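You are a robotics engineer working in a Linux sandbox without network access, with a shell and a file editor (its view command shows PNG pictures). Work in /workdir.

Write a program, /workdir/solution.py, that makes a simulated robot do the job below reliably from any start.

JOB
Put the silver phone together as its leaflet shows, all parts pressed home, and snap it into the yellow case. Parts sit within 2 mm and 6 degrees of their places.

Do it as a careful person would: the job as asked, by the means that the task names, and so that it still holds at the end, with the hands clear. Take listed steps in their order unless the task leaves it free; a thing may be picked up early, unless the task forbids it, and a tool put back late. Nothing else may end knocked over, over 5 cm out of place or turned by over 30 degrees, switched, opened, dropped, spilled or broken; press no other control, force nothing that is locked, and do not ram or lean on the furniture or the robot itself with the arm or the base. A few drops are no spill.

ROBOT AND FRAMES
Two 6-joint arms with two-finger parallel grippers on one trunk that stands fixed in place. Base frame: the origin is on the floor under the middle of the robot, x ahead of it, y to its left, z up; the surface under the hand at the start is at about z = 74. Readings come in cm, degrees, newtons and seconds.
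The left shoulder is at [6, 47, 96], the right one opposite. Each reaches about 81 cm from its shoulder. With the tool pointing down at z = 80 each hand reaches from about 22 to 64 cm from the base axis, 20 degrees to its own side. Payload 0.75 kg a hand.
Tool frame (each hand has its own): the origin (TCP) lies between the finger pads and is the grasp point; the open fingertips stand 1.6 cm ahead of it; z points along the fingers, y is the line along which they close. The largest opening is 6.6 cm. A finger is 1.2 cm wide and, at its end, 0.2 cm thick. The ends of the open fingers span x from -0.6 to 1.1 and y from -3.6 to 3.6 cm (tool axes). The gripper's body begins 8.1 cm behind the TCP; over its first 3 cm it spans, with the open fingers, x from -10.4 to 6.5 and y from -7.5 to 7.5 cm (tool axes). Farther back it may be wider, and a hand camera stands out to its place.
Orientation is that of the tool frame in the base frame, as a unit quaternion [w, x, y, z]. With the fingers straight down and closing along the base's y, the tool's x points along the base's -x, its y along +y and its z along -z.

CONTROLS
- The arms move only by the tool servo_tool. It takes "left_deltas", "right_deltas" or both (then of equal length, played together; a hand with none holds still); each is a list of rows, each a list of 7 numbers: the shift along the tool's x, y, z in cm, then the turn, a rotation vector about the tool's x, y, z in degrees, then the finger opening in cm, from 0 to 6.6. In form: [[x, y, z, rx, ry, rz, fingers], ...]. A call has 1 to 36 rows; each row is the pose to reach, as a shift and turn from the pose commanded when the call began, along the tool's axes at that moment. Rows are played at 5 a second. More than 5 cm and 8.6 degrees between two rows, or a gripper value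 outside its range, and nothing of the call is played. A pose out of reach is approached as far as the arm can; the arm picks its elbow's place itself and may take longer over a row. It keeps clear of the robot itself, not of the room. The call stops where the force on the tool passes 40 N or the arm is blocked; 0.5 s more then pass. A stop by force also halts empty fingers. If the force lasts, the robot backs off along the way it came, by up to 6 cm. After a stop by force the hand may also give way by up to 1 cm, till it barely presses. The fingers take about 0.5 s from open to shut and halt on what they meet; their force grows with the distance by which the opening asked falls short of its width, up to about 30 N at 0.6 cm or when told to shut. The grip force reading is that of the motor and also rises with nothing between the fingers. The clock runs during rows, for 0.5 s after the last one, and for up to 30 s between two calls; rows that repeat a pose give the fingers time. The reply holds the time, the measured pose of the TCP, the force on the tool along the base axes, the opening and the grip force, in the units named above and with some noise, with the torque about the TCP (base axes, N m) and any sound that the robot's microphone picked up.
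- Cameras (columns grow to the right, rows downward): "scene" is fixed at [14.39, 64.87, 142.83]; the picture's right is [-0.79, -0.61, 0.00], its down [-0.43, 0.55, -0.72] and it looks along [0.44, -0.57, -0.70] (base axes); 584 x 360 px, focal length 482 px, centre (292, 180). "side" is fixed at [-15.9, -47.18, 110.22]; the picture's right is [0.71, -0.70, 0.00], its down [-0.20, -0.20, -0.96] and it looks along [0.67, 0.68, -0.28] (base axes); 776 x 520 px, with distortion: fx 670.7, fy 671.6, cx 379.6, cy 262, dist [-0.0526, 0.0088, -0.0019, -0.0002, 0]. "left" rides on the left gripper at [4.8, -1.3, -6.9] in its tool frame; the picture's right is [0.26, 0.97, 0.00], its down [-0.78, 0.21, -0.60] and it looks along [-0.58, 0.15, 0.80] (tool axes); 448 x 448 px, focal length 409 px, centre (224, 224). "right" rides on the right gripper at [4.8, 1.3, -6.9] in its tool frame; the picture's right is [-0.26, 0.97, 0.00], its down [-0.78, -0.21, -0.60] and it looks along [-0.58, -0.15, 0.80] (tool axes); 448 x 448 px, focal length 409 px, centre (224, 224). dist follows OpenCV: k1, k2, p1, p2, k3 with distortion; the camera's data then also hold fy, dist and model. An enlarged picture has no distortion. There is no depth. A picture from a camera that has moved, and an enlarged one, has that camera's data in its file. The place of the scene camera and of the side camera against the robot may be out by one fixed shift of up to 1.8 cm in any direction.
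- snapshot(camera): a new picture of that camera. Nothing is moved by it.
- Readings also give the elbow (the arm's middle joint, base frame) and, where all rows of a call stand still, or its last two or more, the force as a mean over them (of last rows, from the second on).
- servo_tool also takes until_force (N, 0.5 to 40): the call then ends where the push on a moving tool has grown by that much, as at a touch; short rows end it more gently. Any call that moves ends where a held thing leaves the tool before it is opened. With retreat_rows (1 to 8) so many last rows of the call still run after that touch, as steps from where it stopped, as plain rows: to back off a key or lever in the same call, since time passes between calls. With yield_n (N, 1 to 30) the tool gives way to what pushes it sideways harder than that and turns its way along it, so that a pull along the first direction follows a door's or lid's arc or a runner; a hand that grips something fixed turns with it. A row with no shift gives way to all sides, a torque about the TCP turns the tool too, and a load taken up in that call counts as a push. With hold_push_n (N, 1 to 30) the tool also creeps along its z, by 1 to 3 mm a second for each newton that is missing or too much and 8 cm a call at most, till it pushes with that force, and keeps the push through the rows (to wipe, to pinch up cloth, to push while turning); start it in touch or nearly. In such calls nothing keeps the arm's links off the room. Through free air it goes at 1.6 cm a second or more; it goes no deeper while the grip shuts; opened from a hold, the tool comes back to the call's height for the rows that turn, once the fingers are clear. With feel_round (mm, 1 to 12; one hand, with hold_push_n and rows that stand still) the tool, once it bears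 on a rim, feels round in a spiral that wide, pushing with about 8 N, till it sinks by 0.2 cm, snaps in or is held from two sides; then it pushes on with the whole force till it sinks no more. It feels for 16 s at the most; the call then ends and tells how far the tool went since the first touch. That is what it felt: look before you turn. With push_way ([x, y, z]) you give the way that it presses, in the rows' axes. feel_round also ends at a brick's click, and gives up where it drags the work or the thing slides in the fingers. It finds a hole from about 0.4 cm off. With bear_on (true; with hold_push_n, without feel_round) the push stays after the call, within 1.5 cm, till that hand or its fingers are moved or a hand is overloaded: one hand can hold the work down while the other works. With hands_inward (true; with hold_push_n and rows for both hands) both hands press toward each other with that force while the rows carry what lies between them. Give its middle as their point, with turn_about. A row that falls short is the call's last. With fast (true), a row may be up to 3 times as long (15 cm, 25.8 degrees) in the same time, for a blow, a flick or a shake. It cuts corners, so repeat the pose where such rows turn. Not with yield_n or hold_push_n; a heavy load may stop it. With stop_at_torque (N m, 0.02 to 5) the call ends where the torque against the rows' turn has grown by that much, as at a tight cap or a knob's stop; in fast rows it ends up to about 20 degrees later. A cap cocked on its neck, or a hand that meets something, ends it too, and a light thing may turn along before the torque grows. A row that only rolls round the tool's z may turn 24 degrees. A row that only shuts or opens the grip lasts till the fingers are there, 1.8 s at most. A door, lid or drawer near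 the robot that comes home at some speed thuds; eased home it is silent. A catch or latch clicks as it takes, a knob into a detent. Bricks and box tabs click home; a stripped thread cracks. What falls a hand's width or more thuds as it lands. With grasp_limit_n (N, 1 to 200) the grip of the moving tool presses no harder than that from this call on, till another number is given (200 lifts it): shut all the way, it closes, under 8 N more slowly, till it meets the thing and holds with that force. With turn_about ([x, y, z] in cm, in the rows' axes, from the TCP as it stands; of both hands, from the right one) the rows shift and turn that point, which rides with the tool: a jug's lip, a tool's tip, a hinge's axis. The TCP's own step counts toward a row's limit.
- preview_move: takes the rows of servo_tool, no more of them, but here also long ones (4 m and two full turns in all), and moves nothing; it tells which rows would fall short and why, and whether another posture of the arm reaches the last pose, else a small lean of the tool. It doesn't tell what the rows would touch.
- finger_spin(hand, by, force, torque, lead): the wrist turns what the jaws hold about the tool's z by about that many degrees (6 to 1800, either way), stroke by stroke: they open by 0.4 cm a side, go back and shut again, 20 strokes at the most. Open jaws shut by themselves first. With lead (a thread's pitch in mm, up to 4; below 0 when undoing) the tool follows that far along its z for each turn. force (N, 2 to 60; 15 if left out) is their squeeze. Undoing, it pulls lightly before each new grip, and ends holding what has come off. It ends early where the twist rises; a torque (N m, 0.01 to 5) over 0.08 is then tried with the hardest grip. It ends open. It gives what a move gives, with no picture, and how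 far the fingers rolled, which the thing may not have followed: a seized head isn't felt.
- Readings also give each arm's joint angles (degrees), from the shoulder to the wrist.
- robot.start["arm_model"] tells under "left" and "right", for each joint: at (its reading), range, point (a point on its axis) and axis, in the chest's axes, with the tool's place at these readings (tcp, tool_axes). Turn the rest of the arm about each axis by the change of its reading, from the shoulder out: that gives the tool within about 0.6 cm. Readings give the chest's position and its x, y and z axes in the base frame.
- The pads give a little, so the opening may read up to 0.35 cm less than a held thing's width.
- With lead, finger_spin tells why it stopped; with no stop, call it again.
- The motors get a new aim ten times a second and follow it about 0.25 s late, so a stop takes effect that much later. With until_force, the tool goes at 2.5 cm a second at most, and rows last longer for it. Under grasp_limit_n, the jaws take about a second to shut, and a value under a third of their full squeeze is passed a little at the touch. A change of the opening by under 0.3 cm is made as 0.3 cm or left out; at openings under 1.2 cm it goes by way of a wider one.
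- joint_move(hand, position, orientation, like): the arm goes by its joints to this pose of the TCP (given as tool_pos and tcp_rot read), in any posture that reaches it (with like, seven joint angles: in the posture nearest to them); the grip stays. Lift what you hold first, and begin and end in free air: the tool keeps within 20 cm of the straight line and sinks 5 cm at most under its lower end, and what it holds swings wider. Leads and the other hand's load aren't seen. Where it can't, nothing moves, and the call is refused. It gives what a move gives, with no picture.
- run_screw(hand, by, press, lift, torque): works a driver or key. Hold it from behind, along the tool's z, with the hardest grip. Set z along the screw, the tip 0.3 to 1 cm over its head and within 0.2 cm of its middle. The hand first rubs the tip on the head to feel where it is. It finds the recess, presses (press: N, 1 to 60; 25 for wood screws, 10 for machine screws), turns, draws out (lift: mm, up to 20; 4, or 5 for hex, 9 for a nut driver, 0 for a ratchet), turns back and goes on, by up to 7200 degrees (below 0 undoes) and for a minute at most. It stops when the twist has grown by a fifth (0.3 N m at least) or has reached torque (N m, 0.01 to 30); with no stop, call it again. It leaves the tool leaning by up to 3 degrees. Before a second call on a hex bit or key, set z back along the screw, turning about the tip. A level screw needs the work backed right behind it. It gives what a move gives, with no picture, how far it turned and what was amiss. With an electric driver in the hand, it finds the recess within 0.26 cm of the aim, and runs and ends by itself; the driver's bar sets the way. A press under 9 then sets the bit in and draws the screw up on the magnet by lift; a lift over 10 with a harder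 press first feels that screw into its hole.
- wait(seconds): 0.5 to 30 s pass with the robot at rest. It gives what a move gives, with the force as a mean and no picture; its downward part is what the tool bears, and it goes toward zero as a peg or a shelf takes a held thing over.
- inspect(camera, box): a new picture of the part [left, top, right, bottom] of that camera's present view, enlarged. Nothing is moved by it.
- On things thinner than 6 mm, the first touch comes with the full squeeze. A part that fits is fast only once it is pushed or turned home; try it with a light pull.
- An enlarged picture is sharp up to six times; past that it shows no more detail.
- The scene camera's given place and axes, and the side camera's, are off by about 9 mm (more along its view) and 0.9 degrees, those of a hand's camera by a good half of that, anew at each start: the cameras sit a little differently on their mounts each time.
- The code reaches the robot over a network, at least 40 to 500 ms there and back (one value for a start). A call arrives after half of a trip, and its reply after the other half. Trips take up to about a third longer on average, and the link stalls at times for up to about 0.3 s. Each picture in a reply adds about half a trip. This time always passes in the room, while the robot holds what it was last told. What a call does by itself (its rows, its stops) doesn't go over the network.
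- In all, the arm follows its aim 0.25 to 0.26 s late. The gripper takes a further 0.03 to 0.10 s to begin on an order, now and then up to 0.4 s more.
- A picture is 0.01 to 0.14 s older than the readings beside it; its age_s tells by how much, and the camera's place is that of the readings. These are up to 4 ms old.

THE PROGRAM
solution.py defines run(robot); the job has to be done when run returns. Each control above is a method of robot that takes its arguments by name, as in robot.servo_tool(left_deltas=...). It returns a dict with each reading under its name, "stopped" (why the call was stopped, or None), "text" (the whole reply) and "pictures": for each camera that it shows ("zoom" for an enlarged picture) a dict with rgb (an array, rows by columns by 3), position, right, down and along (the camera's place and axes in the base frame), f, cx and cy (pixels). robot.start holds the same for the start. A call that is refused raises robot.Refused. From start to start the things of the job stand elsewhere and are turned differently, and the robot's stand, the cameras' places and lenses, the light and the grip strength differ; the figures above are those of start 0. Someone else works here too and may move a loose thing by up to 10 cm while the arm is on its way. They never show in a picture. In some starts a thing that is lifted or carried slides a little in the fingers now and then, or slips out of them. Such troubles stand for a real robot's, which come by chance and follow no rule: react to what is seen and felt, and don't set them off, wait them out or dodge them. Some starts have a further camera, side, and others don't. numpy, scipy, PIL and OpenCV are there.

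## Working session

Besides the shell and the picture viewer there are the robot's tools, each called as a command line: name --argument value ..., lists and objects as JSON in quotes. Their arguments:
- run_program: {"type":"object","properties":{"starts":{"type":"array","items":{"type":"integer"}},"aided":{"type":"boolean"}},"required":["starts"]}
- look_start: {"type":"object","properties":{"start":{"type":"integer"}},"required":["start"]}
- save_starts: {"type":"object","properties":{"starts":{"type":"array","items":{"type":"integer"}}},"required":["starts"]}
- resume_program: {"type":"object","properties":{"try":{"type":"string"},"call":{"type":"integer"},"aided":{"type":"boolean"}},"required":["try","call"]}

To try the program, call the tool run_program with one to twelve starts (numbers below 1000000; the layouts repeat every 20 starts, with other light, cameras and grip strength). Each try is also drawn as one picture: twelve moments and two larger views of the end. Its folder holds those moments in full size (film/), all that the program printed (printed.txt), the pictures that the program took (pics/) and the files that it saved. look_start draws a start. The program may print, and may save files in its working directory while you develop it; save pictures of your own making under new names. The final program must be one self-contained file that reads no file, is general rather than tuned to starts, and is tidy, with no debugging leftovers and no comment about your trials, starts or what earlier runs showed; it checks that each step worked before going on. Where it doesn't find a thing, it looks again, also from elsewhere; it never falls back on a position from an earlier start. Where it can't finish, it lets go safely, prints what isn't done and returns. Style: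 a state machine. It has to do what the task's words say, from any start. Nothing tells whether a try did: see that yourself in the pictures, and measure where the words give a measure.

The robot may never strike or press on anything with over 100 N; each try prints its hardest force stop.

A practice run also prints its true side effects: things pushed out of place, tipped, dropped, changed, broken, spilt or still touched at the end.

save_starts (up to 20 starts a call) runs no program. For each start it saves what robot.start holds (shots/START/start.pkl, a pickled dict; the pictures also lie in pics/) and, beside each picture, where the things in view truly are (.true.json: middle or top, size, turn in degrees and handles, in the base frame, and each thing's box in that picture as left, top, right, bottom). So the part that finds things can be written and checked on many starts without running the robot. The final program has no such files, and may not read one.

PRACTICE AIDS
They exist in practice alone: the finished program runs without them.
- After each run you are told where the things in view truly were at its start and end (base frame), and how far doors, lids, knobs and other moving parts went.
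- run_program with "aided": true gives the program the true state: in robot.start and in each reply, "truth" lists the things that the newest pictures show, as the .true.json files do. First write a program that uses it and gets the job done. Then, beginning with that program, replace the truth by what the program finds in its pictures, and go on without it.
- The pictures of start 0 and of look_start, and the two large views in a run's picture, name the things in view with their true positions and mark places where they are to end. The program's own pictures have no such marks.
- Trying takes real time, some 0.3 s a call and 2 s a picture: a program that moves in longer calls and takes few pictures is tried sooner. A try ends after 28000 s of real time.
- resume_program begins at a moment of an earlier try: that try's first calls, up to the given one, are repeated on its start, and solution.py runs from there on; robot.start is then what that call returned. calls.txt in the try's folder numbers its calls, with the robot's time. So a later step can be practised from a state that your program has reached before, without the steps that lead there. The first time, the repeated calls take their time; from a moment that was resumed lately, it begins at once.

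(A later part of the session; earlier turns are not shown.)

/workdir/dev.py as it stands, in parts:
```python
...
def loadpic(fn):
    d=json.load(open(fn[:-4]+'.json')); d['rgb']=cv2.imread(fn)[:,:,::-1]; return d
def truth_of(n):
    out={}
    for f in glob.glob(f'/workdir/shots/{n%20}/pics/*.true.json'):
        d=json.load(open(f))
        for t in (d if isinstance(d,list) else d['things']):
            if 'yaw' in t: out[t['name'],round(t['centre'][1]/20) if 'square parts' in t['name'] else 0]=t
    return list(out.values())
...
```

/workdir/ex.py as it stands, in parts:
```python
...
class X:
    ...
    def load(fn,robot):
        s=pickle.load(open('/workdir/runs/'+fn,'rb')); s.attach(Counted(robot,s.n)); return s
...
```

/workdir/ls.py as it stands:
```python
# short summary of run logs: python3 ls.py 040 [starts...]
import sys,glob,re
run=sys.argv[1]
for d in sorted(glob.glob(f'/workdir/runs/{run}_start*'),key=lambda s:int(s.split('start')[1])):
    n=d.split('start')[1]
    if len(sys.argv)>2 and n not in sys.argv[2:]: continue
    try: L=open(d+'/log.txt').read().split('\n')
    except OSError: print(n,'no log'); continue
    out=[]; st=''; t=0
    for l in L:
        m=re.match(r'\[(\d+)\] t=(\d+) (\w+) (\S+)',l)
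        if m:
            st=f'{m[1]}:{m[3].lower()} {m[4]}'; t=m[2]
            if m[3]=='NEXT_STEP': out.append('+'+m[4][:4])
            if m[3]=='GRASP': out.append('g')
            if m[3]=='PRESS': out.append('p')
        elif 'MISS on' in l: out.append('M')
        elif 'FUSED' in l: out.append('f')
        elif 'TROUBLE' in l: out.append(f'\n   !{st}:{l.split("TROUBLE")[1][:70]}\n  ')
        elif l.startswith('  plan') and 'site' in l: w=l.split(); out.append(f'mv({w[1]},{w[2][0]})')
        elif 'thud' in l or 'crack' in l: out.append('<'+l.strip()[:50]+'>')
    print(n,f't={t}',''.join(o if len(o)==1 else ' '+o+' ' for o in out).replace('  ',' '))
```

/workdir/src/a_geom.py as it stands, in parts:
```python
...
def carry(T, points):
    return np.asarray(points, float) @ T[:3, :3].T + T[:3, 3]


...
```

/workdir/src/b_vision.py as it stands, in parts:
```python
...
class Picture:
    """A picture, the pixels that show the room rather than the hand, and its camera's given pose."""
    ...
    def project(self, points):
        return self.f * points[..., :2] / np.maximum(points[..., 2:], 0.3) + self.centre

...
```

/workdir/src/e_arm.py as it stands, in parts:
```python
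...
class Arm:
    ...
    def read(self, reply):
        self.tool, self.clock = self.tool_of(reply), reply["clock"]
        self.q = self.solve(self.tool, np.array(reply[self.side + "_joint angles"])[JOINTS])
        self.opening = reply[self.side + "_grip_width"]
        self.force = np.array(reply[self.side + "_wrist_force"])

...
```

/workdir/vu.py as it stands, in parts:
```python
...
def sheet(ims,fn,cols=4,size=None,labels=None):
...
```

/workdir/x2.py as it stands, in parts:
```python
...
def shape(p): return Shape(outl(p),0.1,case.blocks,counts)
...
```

```bash
cd /workdir && python3 ls.py 053 18; grep -n "case" runs/053_start18/log.txt | cut -c1-200 | tail -22; sed -n '/^\[3[12][0-9]\] t=.*LOWER charger/,+8p' runs/053_start15/log.txt | cut -c1-200; grep -B1 -A8 "battery isn't" runs/053_start14/log.txt runs/053_start24/log.txt -h | cut -c1-200
```

```text
18 t=948  mv(frame,l) ggfp +logi ggfgfp +shie gfpf +earp gfp +came gfp +char gfpf +moto gfpf +spea gfp +batt gp +scre mv(case,l) gggp +fram 
12:  [63] see case s1.00 v0.99 (51.25,1.32,74.00) yaw -87.6 tilt 0.3 moved [ 0.06  0.11 -0.24 -0.02 -0.36 -0.4 ] true [51.1, 1.8] z[74.0, 74.9] yaw -87.0 tilt 0
337:  plan case left turn -90 at [-6.55  0.    0.52] lean 22 room 1.4 bite 0.42 cost 1.54 site (33.00,12.50,74.00) yaw 152.3 tilt 0.0 cpu 0.7
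339:  [513] see case s1.00 v0.53 (51.34,1.33,73.98) yaw -87.7 tilt 0.2 moved [-0.03  0.03 -0.01  0.13  0.01 -0.01] true [51.1, 1.8] z[74.0, 74.9] yaw -87.0 tilt 0
340:  [515] see case s1.00 v0.44 (51.33,1.33,73.99) yaw -87.7 tilt 0.2 moved [-0.01  0.   -0.    0.15 -0.12 -0.04] true [51.1, 1.8] z[74.0, 74.9] yaw -87.0 tilt 0
343:  [519] follow case s1.00 v0.41 [ 0.01 -0.01 -0.02  0.03 -0.04  0.03]
348:  [535] see case s0.98 v0.56 (32.98,12.63,74.16) yaw 152.6 tilt 0.4 moved [ 0.08 -0.11  0.16  0.02 -0.4   0.32] true [32.7, 13.0] z[74.0, 75.5] yaw 153.0 tilt 2
352:  [538] see case s0.82 v0.56 (32.85,12.69,74.27) yaw 153.0 tilt 0.3 moved [ 0.14  0.    0.25 -0.09 -0.27  0.34] true [32.7, 13.0] z[74.0, 75.5] yaw 153.0 tilt 2
361:  [554] see case s1.00 v0.35 (32.94,12.65,74.19) yaw 152.2 tilt 2.7 moved [ 0.01 -0.01 -0.05 -0.47 -0.98 -0.4 ] true [32.7, 13.0] z[74.0, 75.5] yaw 153.0 tilt 2
366:  [564] see case s0.79 v0.70 (32.40,12.90,74.44) yaw 152.4 tilt 6.3 moved [ 0.6   0.02  0.23 -4.93  0.26  0.32] true [32.7, 13.0] z[74.0, 75.4] yaw 153.0 tilt 2
380:  [578] see case s1.00 v0.46 (32.95,12.75,74.28) yaw 152.2 tilt 2.1 moved [-0.55 -0.1  -0.17  5.66  0.42 -0.22] true [32.7, 13.1] z[74.0, 75.5] yaw 153.0 tilt 2
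385:  [589] see case s1.00 v0.66 (32.81,12.50,74.25) yaw 150.7 tilt 2.2 moved [-0.    0.27  0.    0.12  0.05 -1.44] true [32.6, 12.9] z[74.0, 75.4] yaw 151.0 tilt 2
394:  [600] see case s1.00 v0.67 (32.81,12.63,74.24) yaw 150.7 tilt 2.2 moved [ 0.07 -0.11 -0.01 -0.01 -0.01 -0.02] true [32.5, 13.0] z[74.0, 75.5] yaw 151.0 tilt 2
[317] t=466 LOWER charger
  [319] see frame s0.94 v0.48 (29.70,2.22,74.00) yaw -69.8 tilt 0.1 moved [-0.03 -0.11  0.02  0.01 -0.03 -0.21] true [29.6, 2.5] z[74.0, 74.6] yaw -69.0 tilt 0
  [320] stopped: stopped in row 4 (right hand): the held thing left the tool; the commanded pose is now the measured one
  TROUBLE stopped in row 4 (right hand): the held thing left the tool; the commanded pose is now the measured one
[320] t=471 BACK_OFF charger
[322] t=473 CHOOSE charger
  TROUBLE the charging board is nowhere to be seen
  plan charger right turn 0 at [-0.   -0.   -0.19] lean 0 room 1.4 bite 0.29 cost 1.43 seat cpu 57.2
[519] t=728 BACK_OFF charger
  measure failed battery 0.22 1.0 true [32.6, 16.2] z[74.0, 74.4] yaw 94.0 tilt 0
  TROUBLE the battery isn't where it was
[443] t=821 BACK_OFF battery
[443] t=821 CHOOSE battery
  [447] see battery s0.97 v1.00 (32.66,15.83,74.07) yaw 94.0 tilt 2.8 moved [ 3.51  3.16  0.04  6.14 -0.21 10.22] true [32.6, 16.2] z[74.0, 74.4] yaw 94.0 tilt 0
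  plan battery left turn 90 at [0.   0.   0.16] lean -12 room 0.9 bite 0.32 cost 1.02 seat cpu 1.5
[447] t=828 GRASP battery
  [450] see battery s1.00 v0.87 (32.67,15.85,74.05) yaw 94.0 tilt 0.2 moved [ 0.02 -0.01 -0.03 -3.   -0.25  0.04] true [32.6, 16.2] z[74.0, 74.4] yaw 94.0 tilt 0
  [452] see battery s0.98 v1.00 (32.72,15.85,74.01) yaw 94.0 tilt 0.0 moved [-0.   -0.06  0.01 -0.02 -0.03 -0.01] true [32.6, 16.2] z[74.0, 74.4] yaw 94.0 tilt 0
  [452] ease 0 calls [ 0.   -0.1  -0.12  0.15] -> [ 0.   -0.1  -0.12  0.15] -0.12072378116538118
--
  measure failed battery 0.0 0.33 true [47.1, -3.9] z[74.0, 74.4] yaw 102.0 tilt 0
  TROUBLE the battery isn't where it was
[465] t=738 BACK_OFF battery
[465] t=738 CHOOSE battery
  [469] see battery s0.98 v1.00 (46.28,-4.00,74.08) yaw 102.4 tilt 0.6 moved [-4.04  4.48  0.17  1.01  4.03 30.46] true [47.1, -3.9] z[74.0, 74.4] yaw 102.0 tilt 0
  plan battery right turn 90 at [0.   0.   0.16] lean 12 room 0.9 bite 0.32 cost 1.71 seat cpu 1.5
[469] t=745 GRASP battery
  [472] see battery s1.00 v1.00 (46.24,-3.93,74.05) yaw 102.3 tilt 0.3 moved [ 0.08  0.06  0.05 -0.14 -0.25  0.07] true [47.1, -3.9] z[74.0, 74.4] yaw 102.0 tilt 0
  [474] see battery s1.00 v1.00 (46.21,-3.96,74.02) yaw 102.3 tilt 0.2 moved [ 0.    0.05  0.01 -0.07 -0.18 -0.02] true [47.1, -3.9] z[74.0, 74.4] yaw 102.0 tilt 0
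  [474] ease 0 calls [ 0.11  0.14 -0.02 -0.14] -> [ 0.11  0.14 -0.02 -0.14] -0.01596480711332049
```

View /workdir/runs/053_start18/film.png

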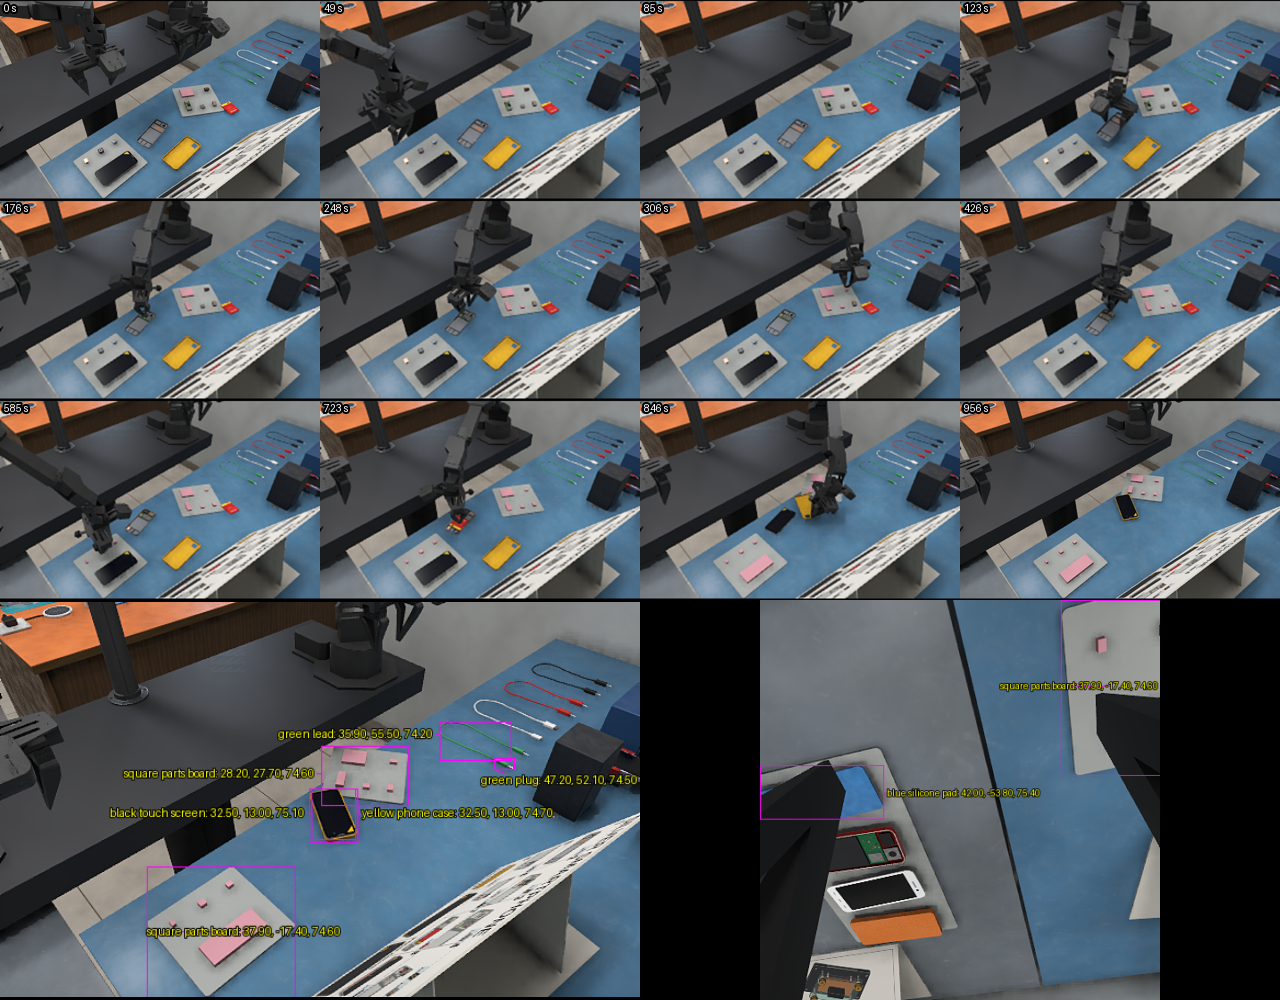

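```bash
cd /workdir && python3 - <<'P'
from dev import *
fs=sorted(glob.glob('runs/053_start15/pics/*.png'))
i=[k for k,f in enumerate(fs) if int(f.split('/')[-1].split('_')[0])>=0]
import re
names=[f.split('/')[-1] for f in fs]
calls=open('runs/053_start15/calls.txt').read().split('\n')
print(names[:5],len(names))
P
python3 - <<'P'
import pickle,sys; sys.path.insert(0,'/workdir')
from dev import *
import tr
job,name,truth=pickle.load(open('/workdir/runs/053_start15/ck_519.pkl','rb')); print(truth['blue charging board'])
for t in truth_of(0):
    if 'charging' in t['name'] or 'battery' in t['name']: print(t)
fs=sorted(glob.glob('/workdir/runs/053_start15/pics/*.png'),key=lambda f:int(f.split('/')[-1].split('_')[0]))
ims=[];lab=[]
for f in fs:
    if 'zoom' not in f: continue
    n=int(f.split('/')[-1].split('_')[0])
    p=Picture(loadpic(f)); px=p.project(carry(inv(p.given),np.array([[28.9,1.2,74.3]])))[0]
    if n>380 and np.all(px>40) and np.all(px<np.array(p.rgb.shape[:2])-40) and len(ims)<8: ims.append(p.rgb.astype(np.uint8)); lab.append(f[-14:])
sheet(ims,'/workdir/v/a.jpg',4,400,lab)
P
```

```text
['000_left.png', '000_right.png', '000_scene.png', '000_side.png', '008_left.png'] 959
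{'name': 'blue charging board', 'centre': [28.9, 1.2, 74.3], 'size': [1.6, 1.5, 0.4], 'yaw': 51.0, 'tilt': 180, 'foot_top_z': [74.1, 74.5]}
{'name': 'blue charging board', 'centre': [48.3, -6.1, 75.2], 'size': [1.6, 1.5, 0.4], 'yaw': 94.0, 'tilt': 170, 'foot_top_z': [74.9, 75.6]}
{'name': 'slim red battery', 'centre': [46.9, -4.6, 74.6], 'size': [5.7, 5.0, 0.4], 'yaw': -10.0, 'tilt': 10, 'foot_top_z': [74.0, 75.3]}
```

View /workdir/v/a.jpg

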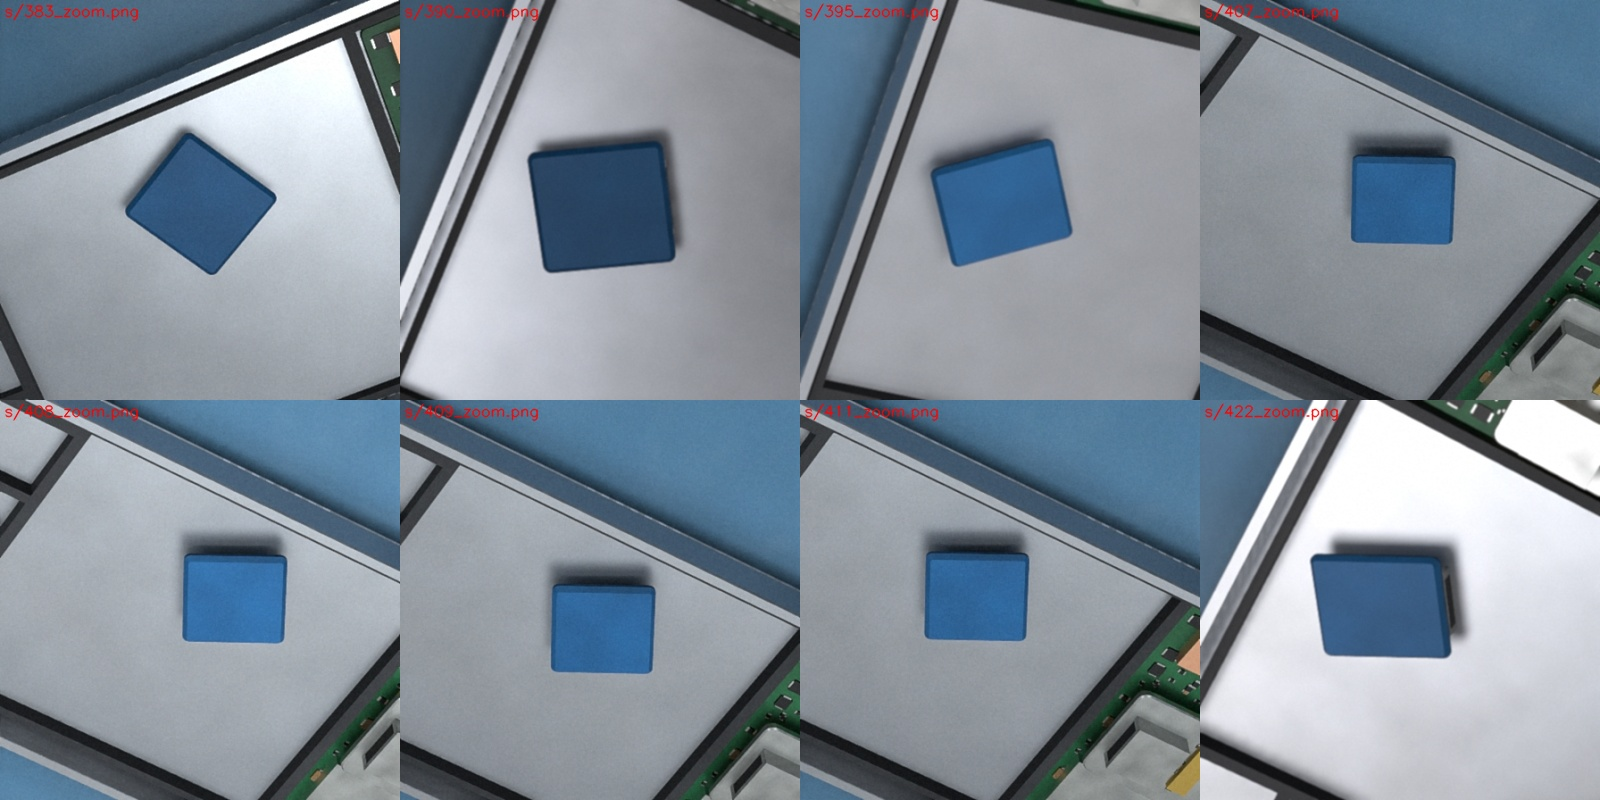

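```bash
cd /workdir && wc -l src/*.py && cat src/a_geom.py src/b_vision.py
```

```text
   70 src/a_geom.py
  274 src/b_vision.py
   61 src/c_fingers.py
  191 src/d_things.py
  247 src/e_arm.py
   61 src/f_map.py
   45 src/g_find.py
  317 src/h_bench.py
  176 src/i_plan.py
  317 src/j_job.py
 1759 total
import copy
import itertools
import math
from dataclasses import dataclass, replace

import cv2
import numpy as np
from scipy.optimize import least_squares
from scipy.spatial.transform import Rotation


# ---------------------------------------------------------------- rigid motions (cm, degrees)

def pose(position=(0, 0, 0), turn=None):
    T = np.eye(4)
    T[:3, 3] = position
    if turn is not None:
        T[:3, :3] = turn
    return T


def inv(T):
    return pose(-T[:3, :3].T @ T[:3, 3], T[:3, :3].T)


def rot(vector):
    return cv2.Rodrigues(np.radians(np.asarray(vector, float)))[0]


def rotvec(R):
    return Rotation.from_matrix(R[:3, :3]).as_rotvec(degrees=True)


def flat(x, y, z, yaw):
    return pose((x, y, z), rot([0, 0, yaw]))


def yaw_of(T):
    return math.degrees(math.atan2(T[1, 0] - T[0, 1], T[0, 0] + T[1, 1]))


def tilt_of(T):
    return math.degrees(math.acos(np.clip(T[2, 2], -1, 1)))


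def wrap(angle):
    return (angle + 180) % 360 - 180


def carry(T, points):
    return np.asarray(points, float) @ T[:3, :3].T + T[:3, 3]


def nudge(T, step):
    """T shifted and turned along its own axes."""
    return T @ pose(step[:3], rot(step[3:]))


def between(A, B):
    """The shift and turn, along A's axes, that lead from A to B."""
    D = inv(A) @ B
    return np.r_[D[:3, 3], rotvec(D)]


def raised(T, height):
    return pose((0, 0, height)) @ T


def norm(v):
    return float(np.linalg.norm(v))


# ---------------------------------------------------------------- outlines in pictures

# How the inside of an outline differs in colour from what lies round it.
CONTRAST = {
    "any": (0, 0, 0), "light": (.33, .33, .33), "dark": (-.33, -.33, -.33), "yellow": (.4, .4, -.8),
    "red": (.8, -.4, -.4), "warm": (.7, 0, -.7), "green": (-.9, 1.2, -.3), "blue": (-.7, 0, .7),
}
KEYS = list(CONTRAST)
WEIGHTS = np.array(list(CONTRAST.values()), np.float32)


def box(x, y, sx, sy, r=0.0):
    """Corners, anticlockwise, of a rectangle with rounded corners."""
    points = []
    for k, (a, b) in enumerate([(1, 1), (-1, 1), (-1, -1), (1, -1)]):
        for t in np.radians(90 * k + (np.linspace(0, 90, 7) if r > 0.3 else np.array([0, 90] if r else [0]))):
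            points.append((x + a * (sx / 2 - r) + r * math.cos(t), y + b * (sy / 2 - r) + r * math.sin(t)))
    return np.array(points)


def disc(x, y, r):
    t = np.linspace(0, 2 * math.pi, 16, endpoint=False)
    return np.c_[x + r * np.cos(t), y + r * np.sin(t)]


@dataclass
class Outline:
    """A closed edge at height z. A wall below it ends at 'foot'; seen from its open side, the edge shows there."""
    corners: np.ndarray
    z: float
    contrast: str
    foot: float = None
    hollow: bool = False
    tag: str = ""
    weight: float = 1.0


class Shape:
    """Points along a thing's outlines, and the blocks (low and high corner) of it that can hide them."""

    def __init__(self, outlines, spacing, blocks=(), counts=None):
        rows, self.tags, self.counts = [], [], []
        for o in outlines:
            for a, b in zip(o.corners, np.roll(o.corners, -1, axis=0)):
                length = norm(b - a)
                n = counts[len(self.counts)] if counts else int(length / spacing + 0.5) * (length > 0.17)
                self.counts.append(n)
                for k in range(n):
                    along = (b - a) / length
                    p = (a + b) / 2 + along * (k - (n - 1) / 2) * (length - min(0.1, length / 2)) / n
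                    rows.append([*p, o.z, o.z if o.foot is None else o.foot, along[1], -along[0],
                                 -1 if o.hollow else 1, KEYS.index(o.contrast), o.weight])
                    self.tags.append(o.tag)
        rows = np.array(rows)
        self.top, self.foot, self.side = rows[:, :3], rows[:, 3], rows[:, 6]
        self.out = np.c_[rows[:, 4:6], np.zeros(len(rows))]
        self.along = np.cross([0, 0, 1], self.out)
        self.key, self.weight = rows[:, 7].astype(int), rows[:, 8]
        self.tags = np.array(self.tags)
        self.blocks = np.array(blocks, float).reshape(-1, 2, 3)

    def seen_from(self, eye):
        """The edge points as they show from this place, and which of them are in plain view."""
        points = self.top.copy()
        facing = self.side * np.einsum("ij,ij->i", eye - points, self.out) > 0
        points[facing, 2] = self.foot[facing]
        return points, ~hidden(points, eye, self.blocks)


def hidden(points, eye, blocks):
    ray = eye - points
    ray[np.abs(ray) < 1e-9] = 1e-9
    gone = np.zeros(len(points), bool)
    for low, high in blocks:
        a, b = (low + 0.01 - points) / ray, (high - 0.01 - points) / ray
        gone |= np.maximum(np.minimum(a, b).max(1), 0) < np.maximum(a, b).min(1)
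    return gone


class Picture:
    """A picture, the pixels that show the room rather than the hand, and its camera's given pose."""

    def __init__(self, data):
        self.rgb = np.asarray(data["rgb"], np.float32)
        self.f, self.centre = data["f"], np.array([data["cx"], data["cy"]]) - 0.5
        axes = np.array([data["right"], data["down"], data["along"]]).T
        self.given = pose(data["position"], Rotation.from_matrix(axes).as_matrix())
        self.clear = np.ones(self.rgb.shape[:2], np.uint8)
        self.blurs = {}

    def project(self, points):
        return self.f * points[..., :2] / np.maximum(points[..., 2:], 0.3) + self.centre

    def blurred(self, level):
        if level not in self.blurs:
            self.blurs[level] = cv2.GaussianBlur(self.rgb, (0, 0), 0.6 * 2 ** level)
        return self.blurs[level]

    def shows(self, pixels, margin=2):
        h, w = self.clear.shape
        u, v = np.round(pixels).astype(int).T
        inside = (u >= margin) & (u < w - margin) & (v >= margin) & (v < h - margin)
        return inside & (self.clear[v.clip(0, h - 1), u.clip(0, w - 1)] > 0)

    def cover(self, points, grow=0):
        """Marks the hull of these points (camera axes) as hidden."""
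        hull = cv2.convexHull(np.round(self.project(points)).clip(-2e4, 2e4).astype(np.int32))
        cv2.fillConvexPoly(self.clear, hull, 0)
        if grow:
            cv2.polylines(self.clear, [hull], True, 0, int(2 * grow))

    def cover_beyond(self, normal):
        """Marks as hidden what lies behind the plane through the camera that has this normal."""
        v, u = np.ogrid[:self.clear.shape[0], :self.clear.shape[1]]
        self.clear[normal[0] * (u - self.centre[0]) + normal[1] * (v - self.centre[1]) + normal[2] * self.f < 0] = 0


def find_edges(picture, points, along, out, key, reach):
    """Looks across each edge (camera axes), up to 'reach' cm or 2 px to both sides.

    Gives the pixels found, the directions across, the contrast there and the reach in pixels."""
    pixels = picture.project(points)
    way = picture.project(points + 0.01 * along) - pixels
    way /= np.linalg.norm(way, axis=1, keepdims=True) + 1e-12
    across = np.c_[way[:, 1], -way[:, 0]]
    across *= np.sign(np.einsum("ij,ij->i", across, picture.project(points + 0.01 * out) - pixels) + 1e-12)[:, None]
    span = max(2.0, reach * picture.f / np.median(points[:, 2]))
    level = max(0, round(math.log2(span / 5)))
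    step = 0.5 * 2 ** level
    n = int(span / step) + 1
    offsets = np.arange(-n - 2, n + 3) * step
    profile = 0
    for side in (-2, 0, 2):
        grid = (pixels + side * step * way)[:, None] + offsets[None, :, None] * across[:, None]
        profile = profile + cv2.remap(picture.blurred(level), grid.astype(np.float32), None, cv2.INTER_CUBIC,
                                      borderMode=cv2.BORDER_REPLICATE) / 3
    gain = np.clip(100 / (profile.mean((1, 2), keepdims=True) + 1), 1, 2.2)       # for edges that lie in shadow
    change = (profile[:, :-2] - profile[:, 2:]) * 2.5 * gain
    response = np.where((key == 0)[:, None], np.linalg.norm(change, axis=2) * 0.577,
                        np.einsum("ijk,ik->ij", change, WEIGHTS[key]))
    left, mid, right = response[:, :-2], response[:, 1:-1], response[:, 2:]
    peaks = np.where((mid > left) & (mid >= right) & (mid > 0), mid, 0)
    best = np.argmax(np.sqrt(peaks) * np.exp(-0.7 * (offsets[2:-2] / span) ** 2), axis=1)
    i = np.arange(len(points))
    a, b, c = left[i, best], mid[i, best], right[i, best]
    shift = offsets[2:-2][best] + step * np.clip(0.5 * (c - a) / np.maximum(2 * b - a - c, 1e-6), -0.5, 0.5)
    return pixels + shift[:, None] * across, across, peaks[i, best], span


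@dataclass
class Fit:
    T: np.ndarray       # the thing in the camera's axes
    score: float        # share of the edges in view that were found where they belong
    seen: float         # share of the edges that are in view
    info: np.ndarray    # inverse covariance of a nudge of T, from the pictures alone
    pull: np.ndarray    # that matrix times the nudge that the pictures alone would ask for
    found: np.ndarray   # for each edge point: 1 found, 0 missing, nan out of view

    @property
    def merit(self):
        return self.score * min(1.0, 0.4 + self.seen)


def fuse(first, second):
    """The pose that best agrees with two fits, which are given in the same axes."""
    pull = first.pull + second.pull + second.info @ between(first.T, second.T)
    return nudge(first.T, np.linalg.solve(first.info + second.info + np.diag([4, 4, 4, 0.01, 0.01, 0.01]), pull))


def edges_of(pictures, shape, T, reach, use=None):
    """For each picture: the shape's points in view, where their edges were found, and how sure that is."""
    points, visible = shape.seen_from(inv(T)[:3, 3])
    if use is not None:
        visible = visible & use
    inside = carry(T, points)
    for picture in pictures:
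        i = np.flatnonzero(visible & picture.shows(picture.project(inside)) & (inside[:, 2] > 2))
        if len(i):
            pixels, across, contrast, span = find_edges(picture, inside[i], shape.along[i] @ T[:3, :3].T,
                                                        shape.out[i] @ T[:3, :3].T, shape.key[i], reach)
            sure = np.clip((contrast - 4) / 12, 0, 1) * picture.shows(pixels)
            yield picture, i, points[i], pixels, across, sure, span


def fit(pictures, shape, guess, spread, reaches=(0.3, 0.15, 0.07, 0.03, 0.015), use=None, start=None):
    """Lays the shape over pictures taken from one place. 'spread' tells how far the guess may be out."""
    T = (guess if start is None else start).copy()
    prior = np.diag(1 / np.square(spread))
    found = np.full(len(shape.top), np.nan)
    for reach in reaches:
        views = list(edges_of(pictures, shape, T, reach, use))
        for round_ in range(5):
            info, pull = np.zeros((6, 6)), np.zeros(6)
            found[:] = np.nan
            for picture, i, points, pixels, across, sure, span in views:
                inside = carry(T, points)
                miss = np.einsum("ij,ij->i", pixels - picture.project(inside), across)
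                slope = np.c_[across, -np.einsum("ij,ij->i", across, inside[:, :2]) / inside[:, 2]]
                slope = slope * (picture.f / inside[:, 2:]) @ T[:3, :3]
                J = np.c_[slope, np.radians(np.cross(points, slope))]
                scale = max(0.35, span * (0.5, 0.35, 0.25, 0.18, 0.18)[round_])
                w = shape.weight[i] * sure / (1 + (miss / scale) ** 2) ** 2 / (1.5 * scale) ** 2
                info += J.T @ (w[:, None] * J)
                pull += J.T @ (w * miss)
                near = np.abs(miss) < np.maximum(0.9, 0.02 * picture.f / inside[:, 2])
                found[i] = np.fmax(found[i], near * sure)
            step = np.linalg.solve(info + prior, pull + prior @ between(T, guess))
            T, pull = nudge(T, step), pull - info @ step
    shown = ~np.isnan(found)
    score = np.average(found[shown], weights=shape.weight[shown]) if shown.any() else 0.0
    return Fit(T, float(score), float(shape.weight[shown].sum() / shape.weight.sum()), info, pull, found)


def from_above(picture, plane, half, cell):
    """The picture as a map of the x-y plane of 'plane' (camera axes), and which cells of it are in view."""
    n = 2 * int(half / cell) + 1
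    K = np.array([[picture.f, 0, picture.centre[0]], [0, picture.f, picture.centre[1]], [0, 0, 1]])
    H = K @ plane[:3, [0, 1, 3]] @ np.array([[cell, 0, -(n // 2) * cell], [0, cell, -(n // 2) * cell], [0, 0, 1]])
    level = max(0, round(math.log2(0.7 * cell * picture.f / max(plane[2, 3], 8))))
    flags = cv2.INTER_LINEAR | cv2.WARP_INVERSE_MAP
    view = cv2.warpPerspective(picture.blurred(level), H, (n, n), flags=flags, borderMode=cv2.BORDER_REPLICATE)
    clear = cv2.warpPerspective(picture.clear * 255, H, (n, n), flags=flags) > 250
    v, u = np.mgrid[:n, :n]
    return view, clear & (H[2, 0] * u + H[2, 1] * v + H[2, 2] > 2)


def search(picture, shape, plane, half, yaws, cell, count=3, use=None):
    """Poses on 'plane' (camera axes), within 'half' cm of its origin, at which the shape's edges match best."""
    eye = inv(plane)[:3, 3]
    level = float(np.median(shape.top[:, 2]))
    pad = int((np.linalg.norm(shape.top[:, :2], axis=1).max() + 1) / cell) + 2
    n = 2 * int(half / cell) + 1
    view, clear = from_above(picture, plane @ pose((0, 0, level)), (n // 2 + pad + 0.5) * cell, cell)
    clear = cv2.erode(clear.astype(np.uint8), np.ones((3, 3), np.uint8))
    gx, gy = cv2.Sobel(view, cv2.CV_32F, 1, 0) / 4, cv2.Sobel(view, cv2.CV_32F, 0, 1) / 4
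    maps = {}

    def response(key, sector):
        sector %= 12 if key == 0 else 24
        if (key, sector) not in maps:
            c, s = math.cos(sector * math.pi / 12), math.sin(sector * math.pi / 12)
            if key == 0:
                size = np.sqrt((gx * gx + gy * gy).mean(2))
                part = np.sqrt(np.square(c * gx + s * gy).mean(2))
            else:
                x, y = gx @ WEIGHTS[key], gy @ WEIGHTS[key]
                size, part = np.hypot(x, y), np.maximum(-(c * x + s * y), 0)
            match = ((part / (size + 1e-3)) ** 8 * size / (size + 12) * clear).astype(np.float32)
            maps[key, sector] = 0.5 * (match + cv2.dilate(match, np.ones((3, 3), np.uint8))) + 0.15 * (1 - clear)
        return maps[key, sector]

    best, best_yaw = np.zeros((n, n), np.float32), np.zeros((n, n), np.float32)
    for yaw in yaws:
        turn = flat(0, 0, 0, yaw)
        points, visible = shape.seen_from(carry(inv(turn), eye))
        i = np.flatnonzero(visible if use is None else visible & use)
        i = i[np.linspace(0, len(i) - 1, min(len(i), 130)).astype(int)]
        points, out = carry(turn, points[i]), shape.out[i] @ turn[:3, :3].T
        spots = points[:, :2] + (points[:, :2] - eye[:2]) * (points[:, 2:] - level) / (eye[2] - points[:, 2:])
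        spots = np.round(spots / cell).astype(int).clip(-pad, pad) + pad
        sectors = np.round(np.arctan2(out[:, 1], out[:, 0]) * 12 / math.pi).astype(int)
        total = np.zeros((n, n), np.float32)
        for (u, v), key, sector, w in zip(spots, shape.key[i], sectors, shape.weight[i] / shape.weight[i].sum()):
            total += np.float32(w) * response(key, sector)[v:v + n, u:u + n]
        best_yaw[total > best] = yaw
        best = np.maximum(best, total)
    results = []
    for _ in range(count):
        v, u = np.unravel_index(np.argmax(best), best.shape)
        results.append((float(best[v, u]), plane @ flat((u - n // 2) * cell, (v - n // 2) * cell, 0, best_yaw[v, u])))
        cv2.circle(best, (int(u), int(v)), max(2, pad // 5), 0, -1)
    return results
```

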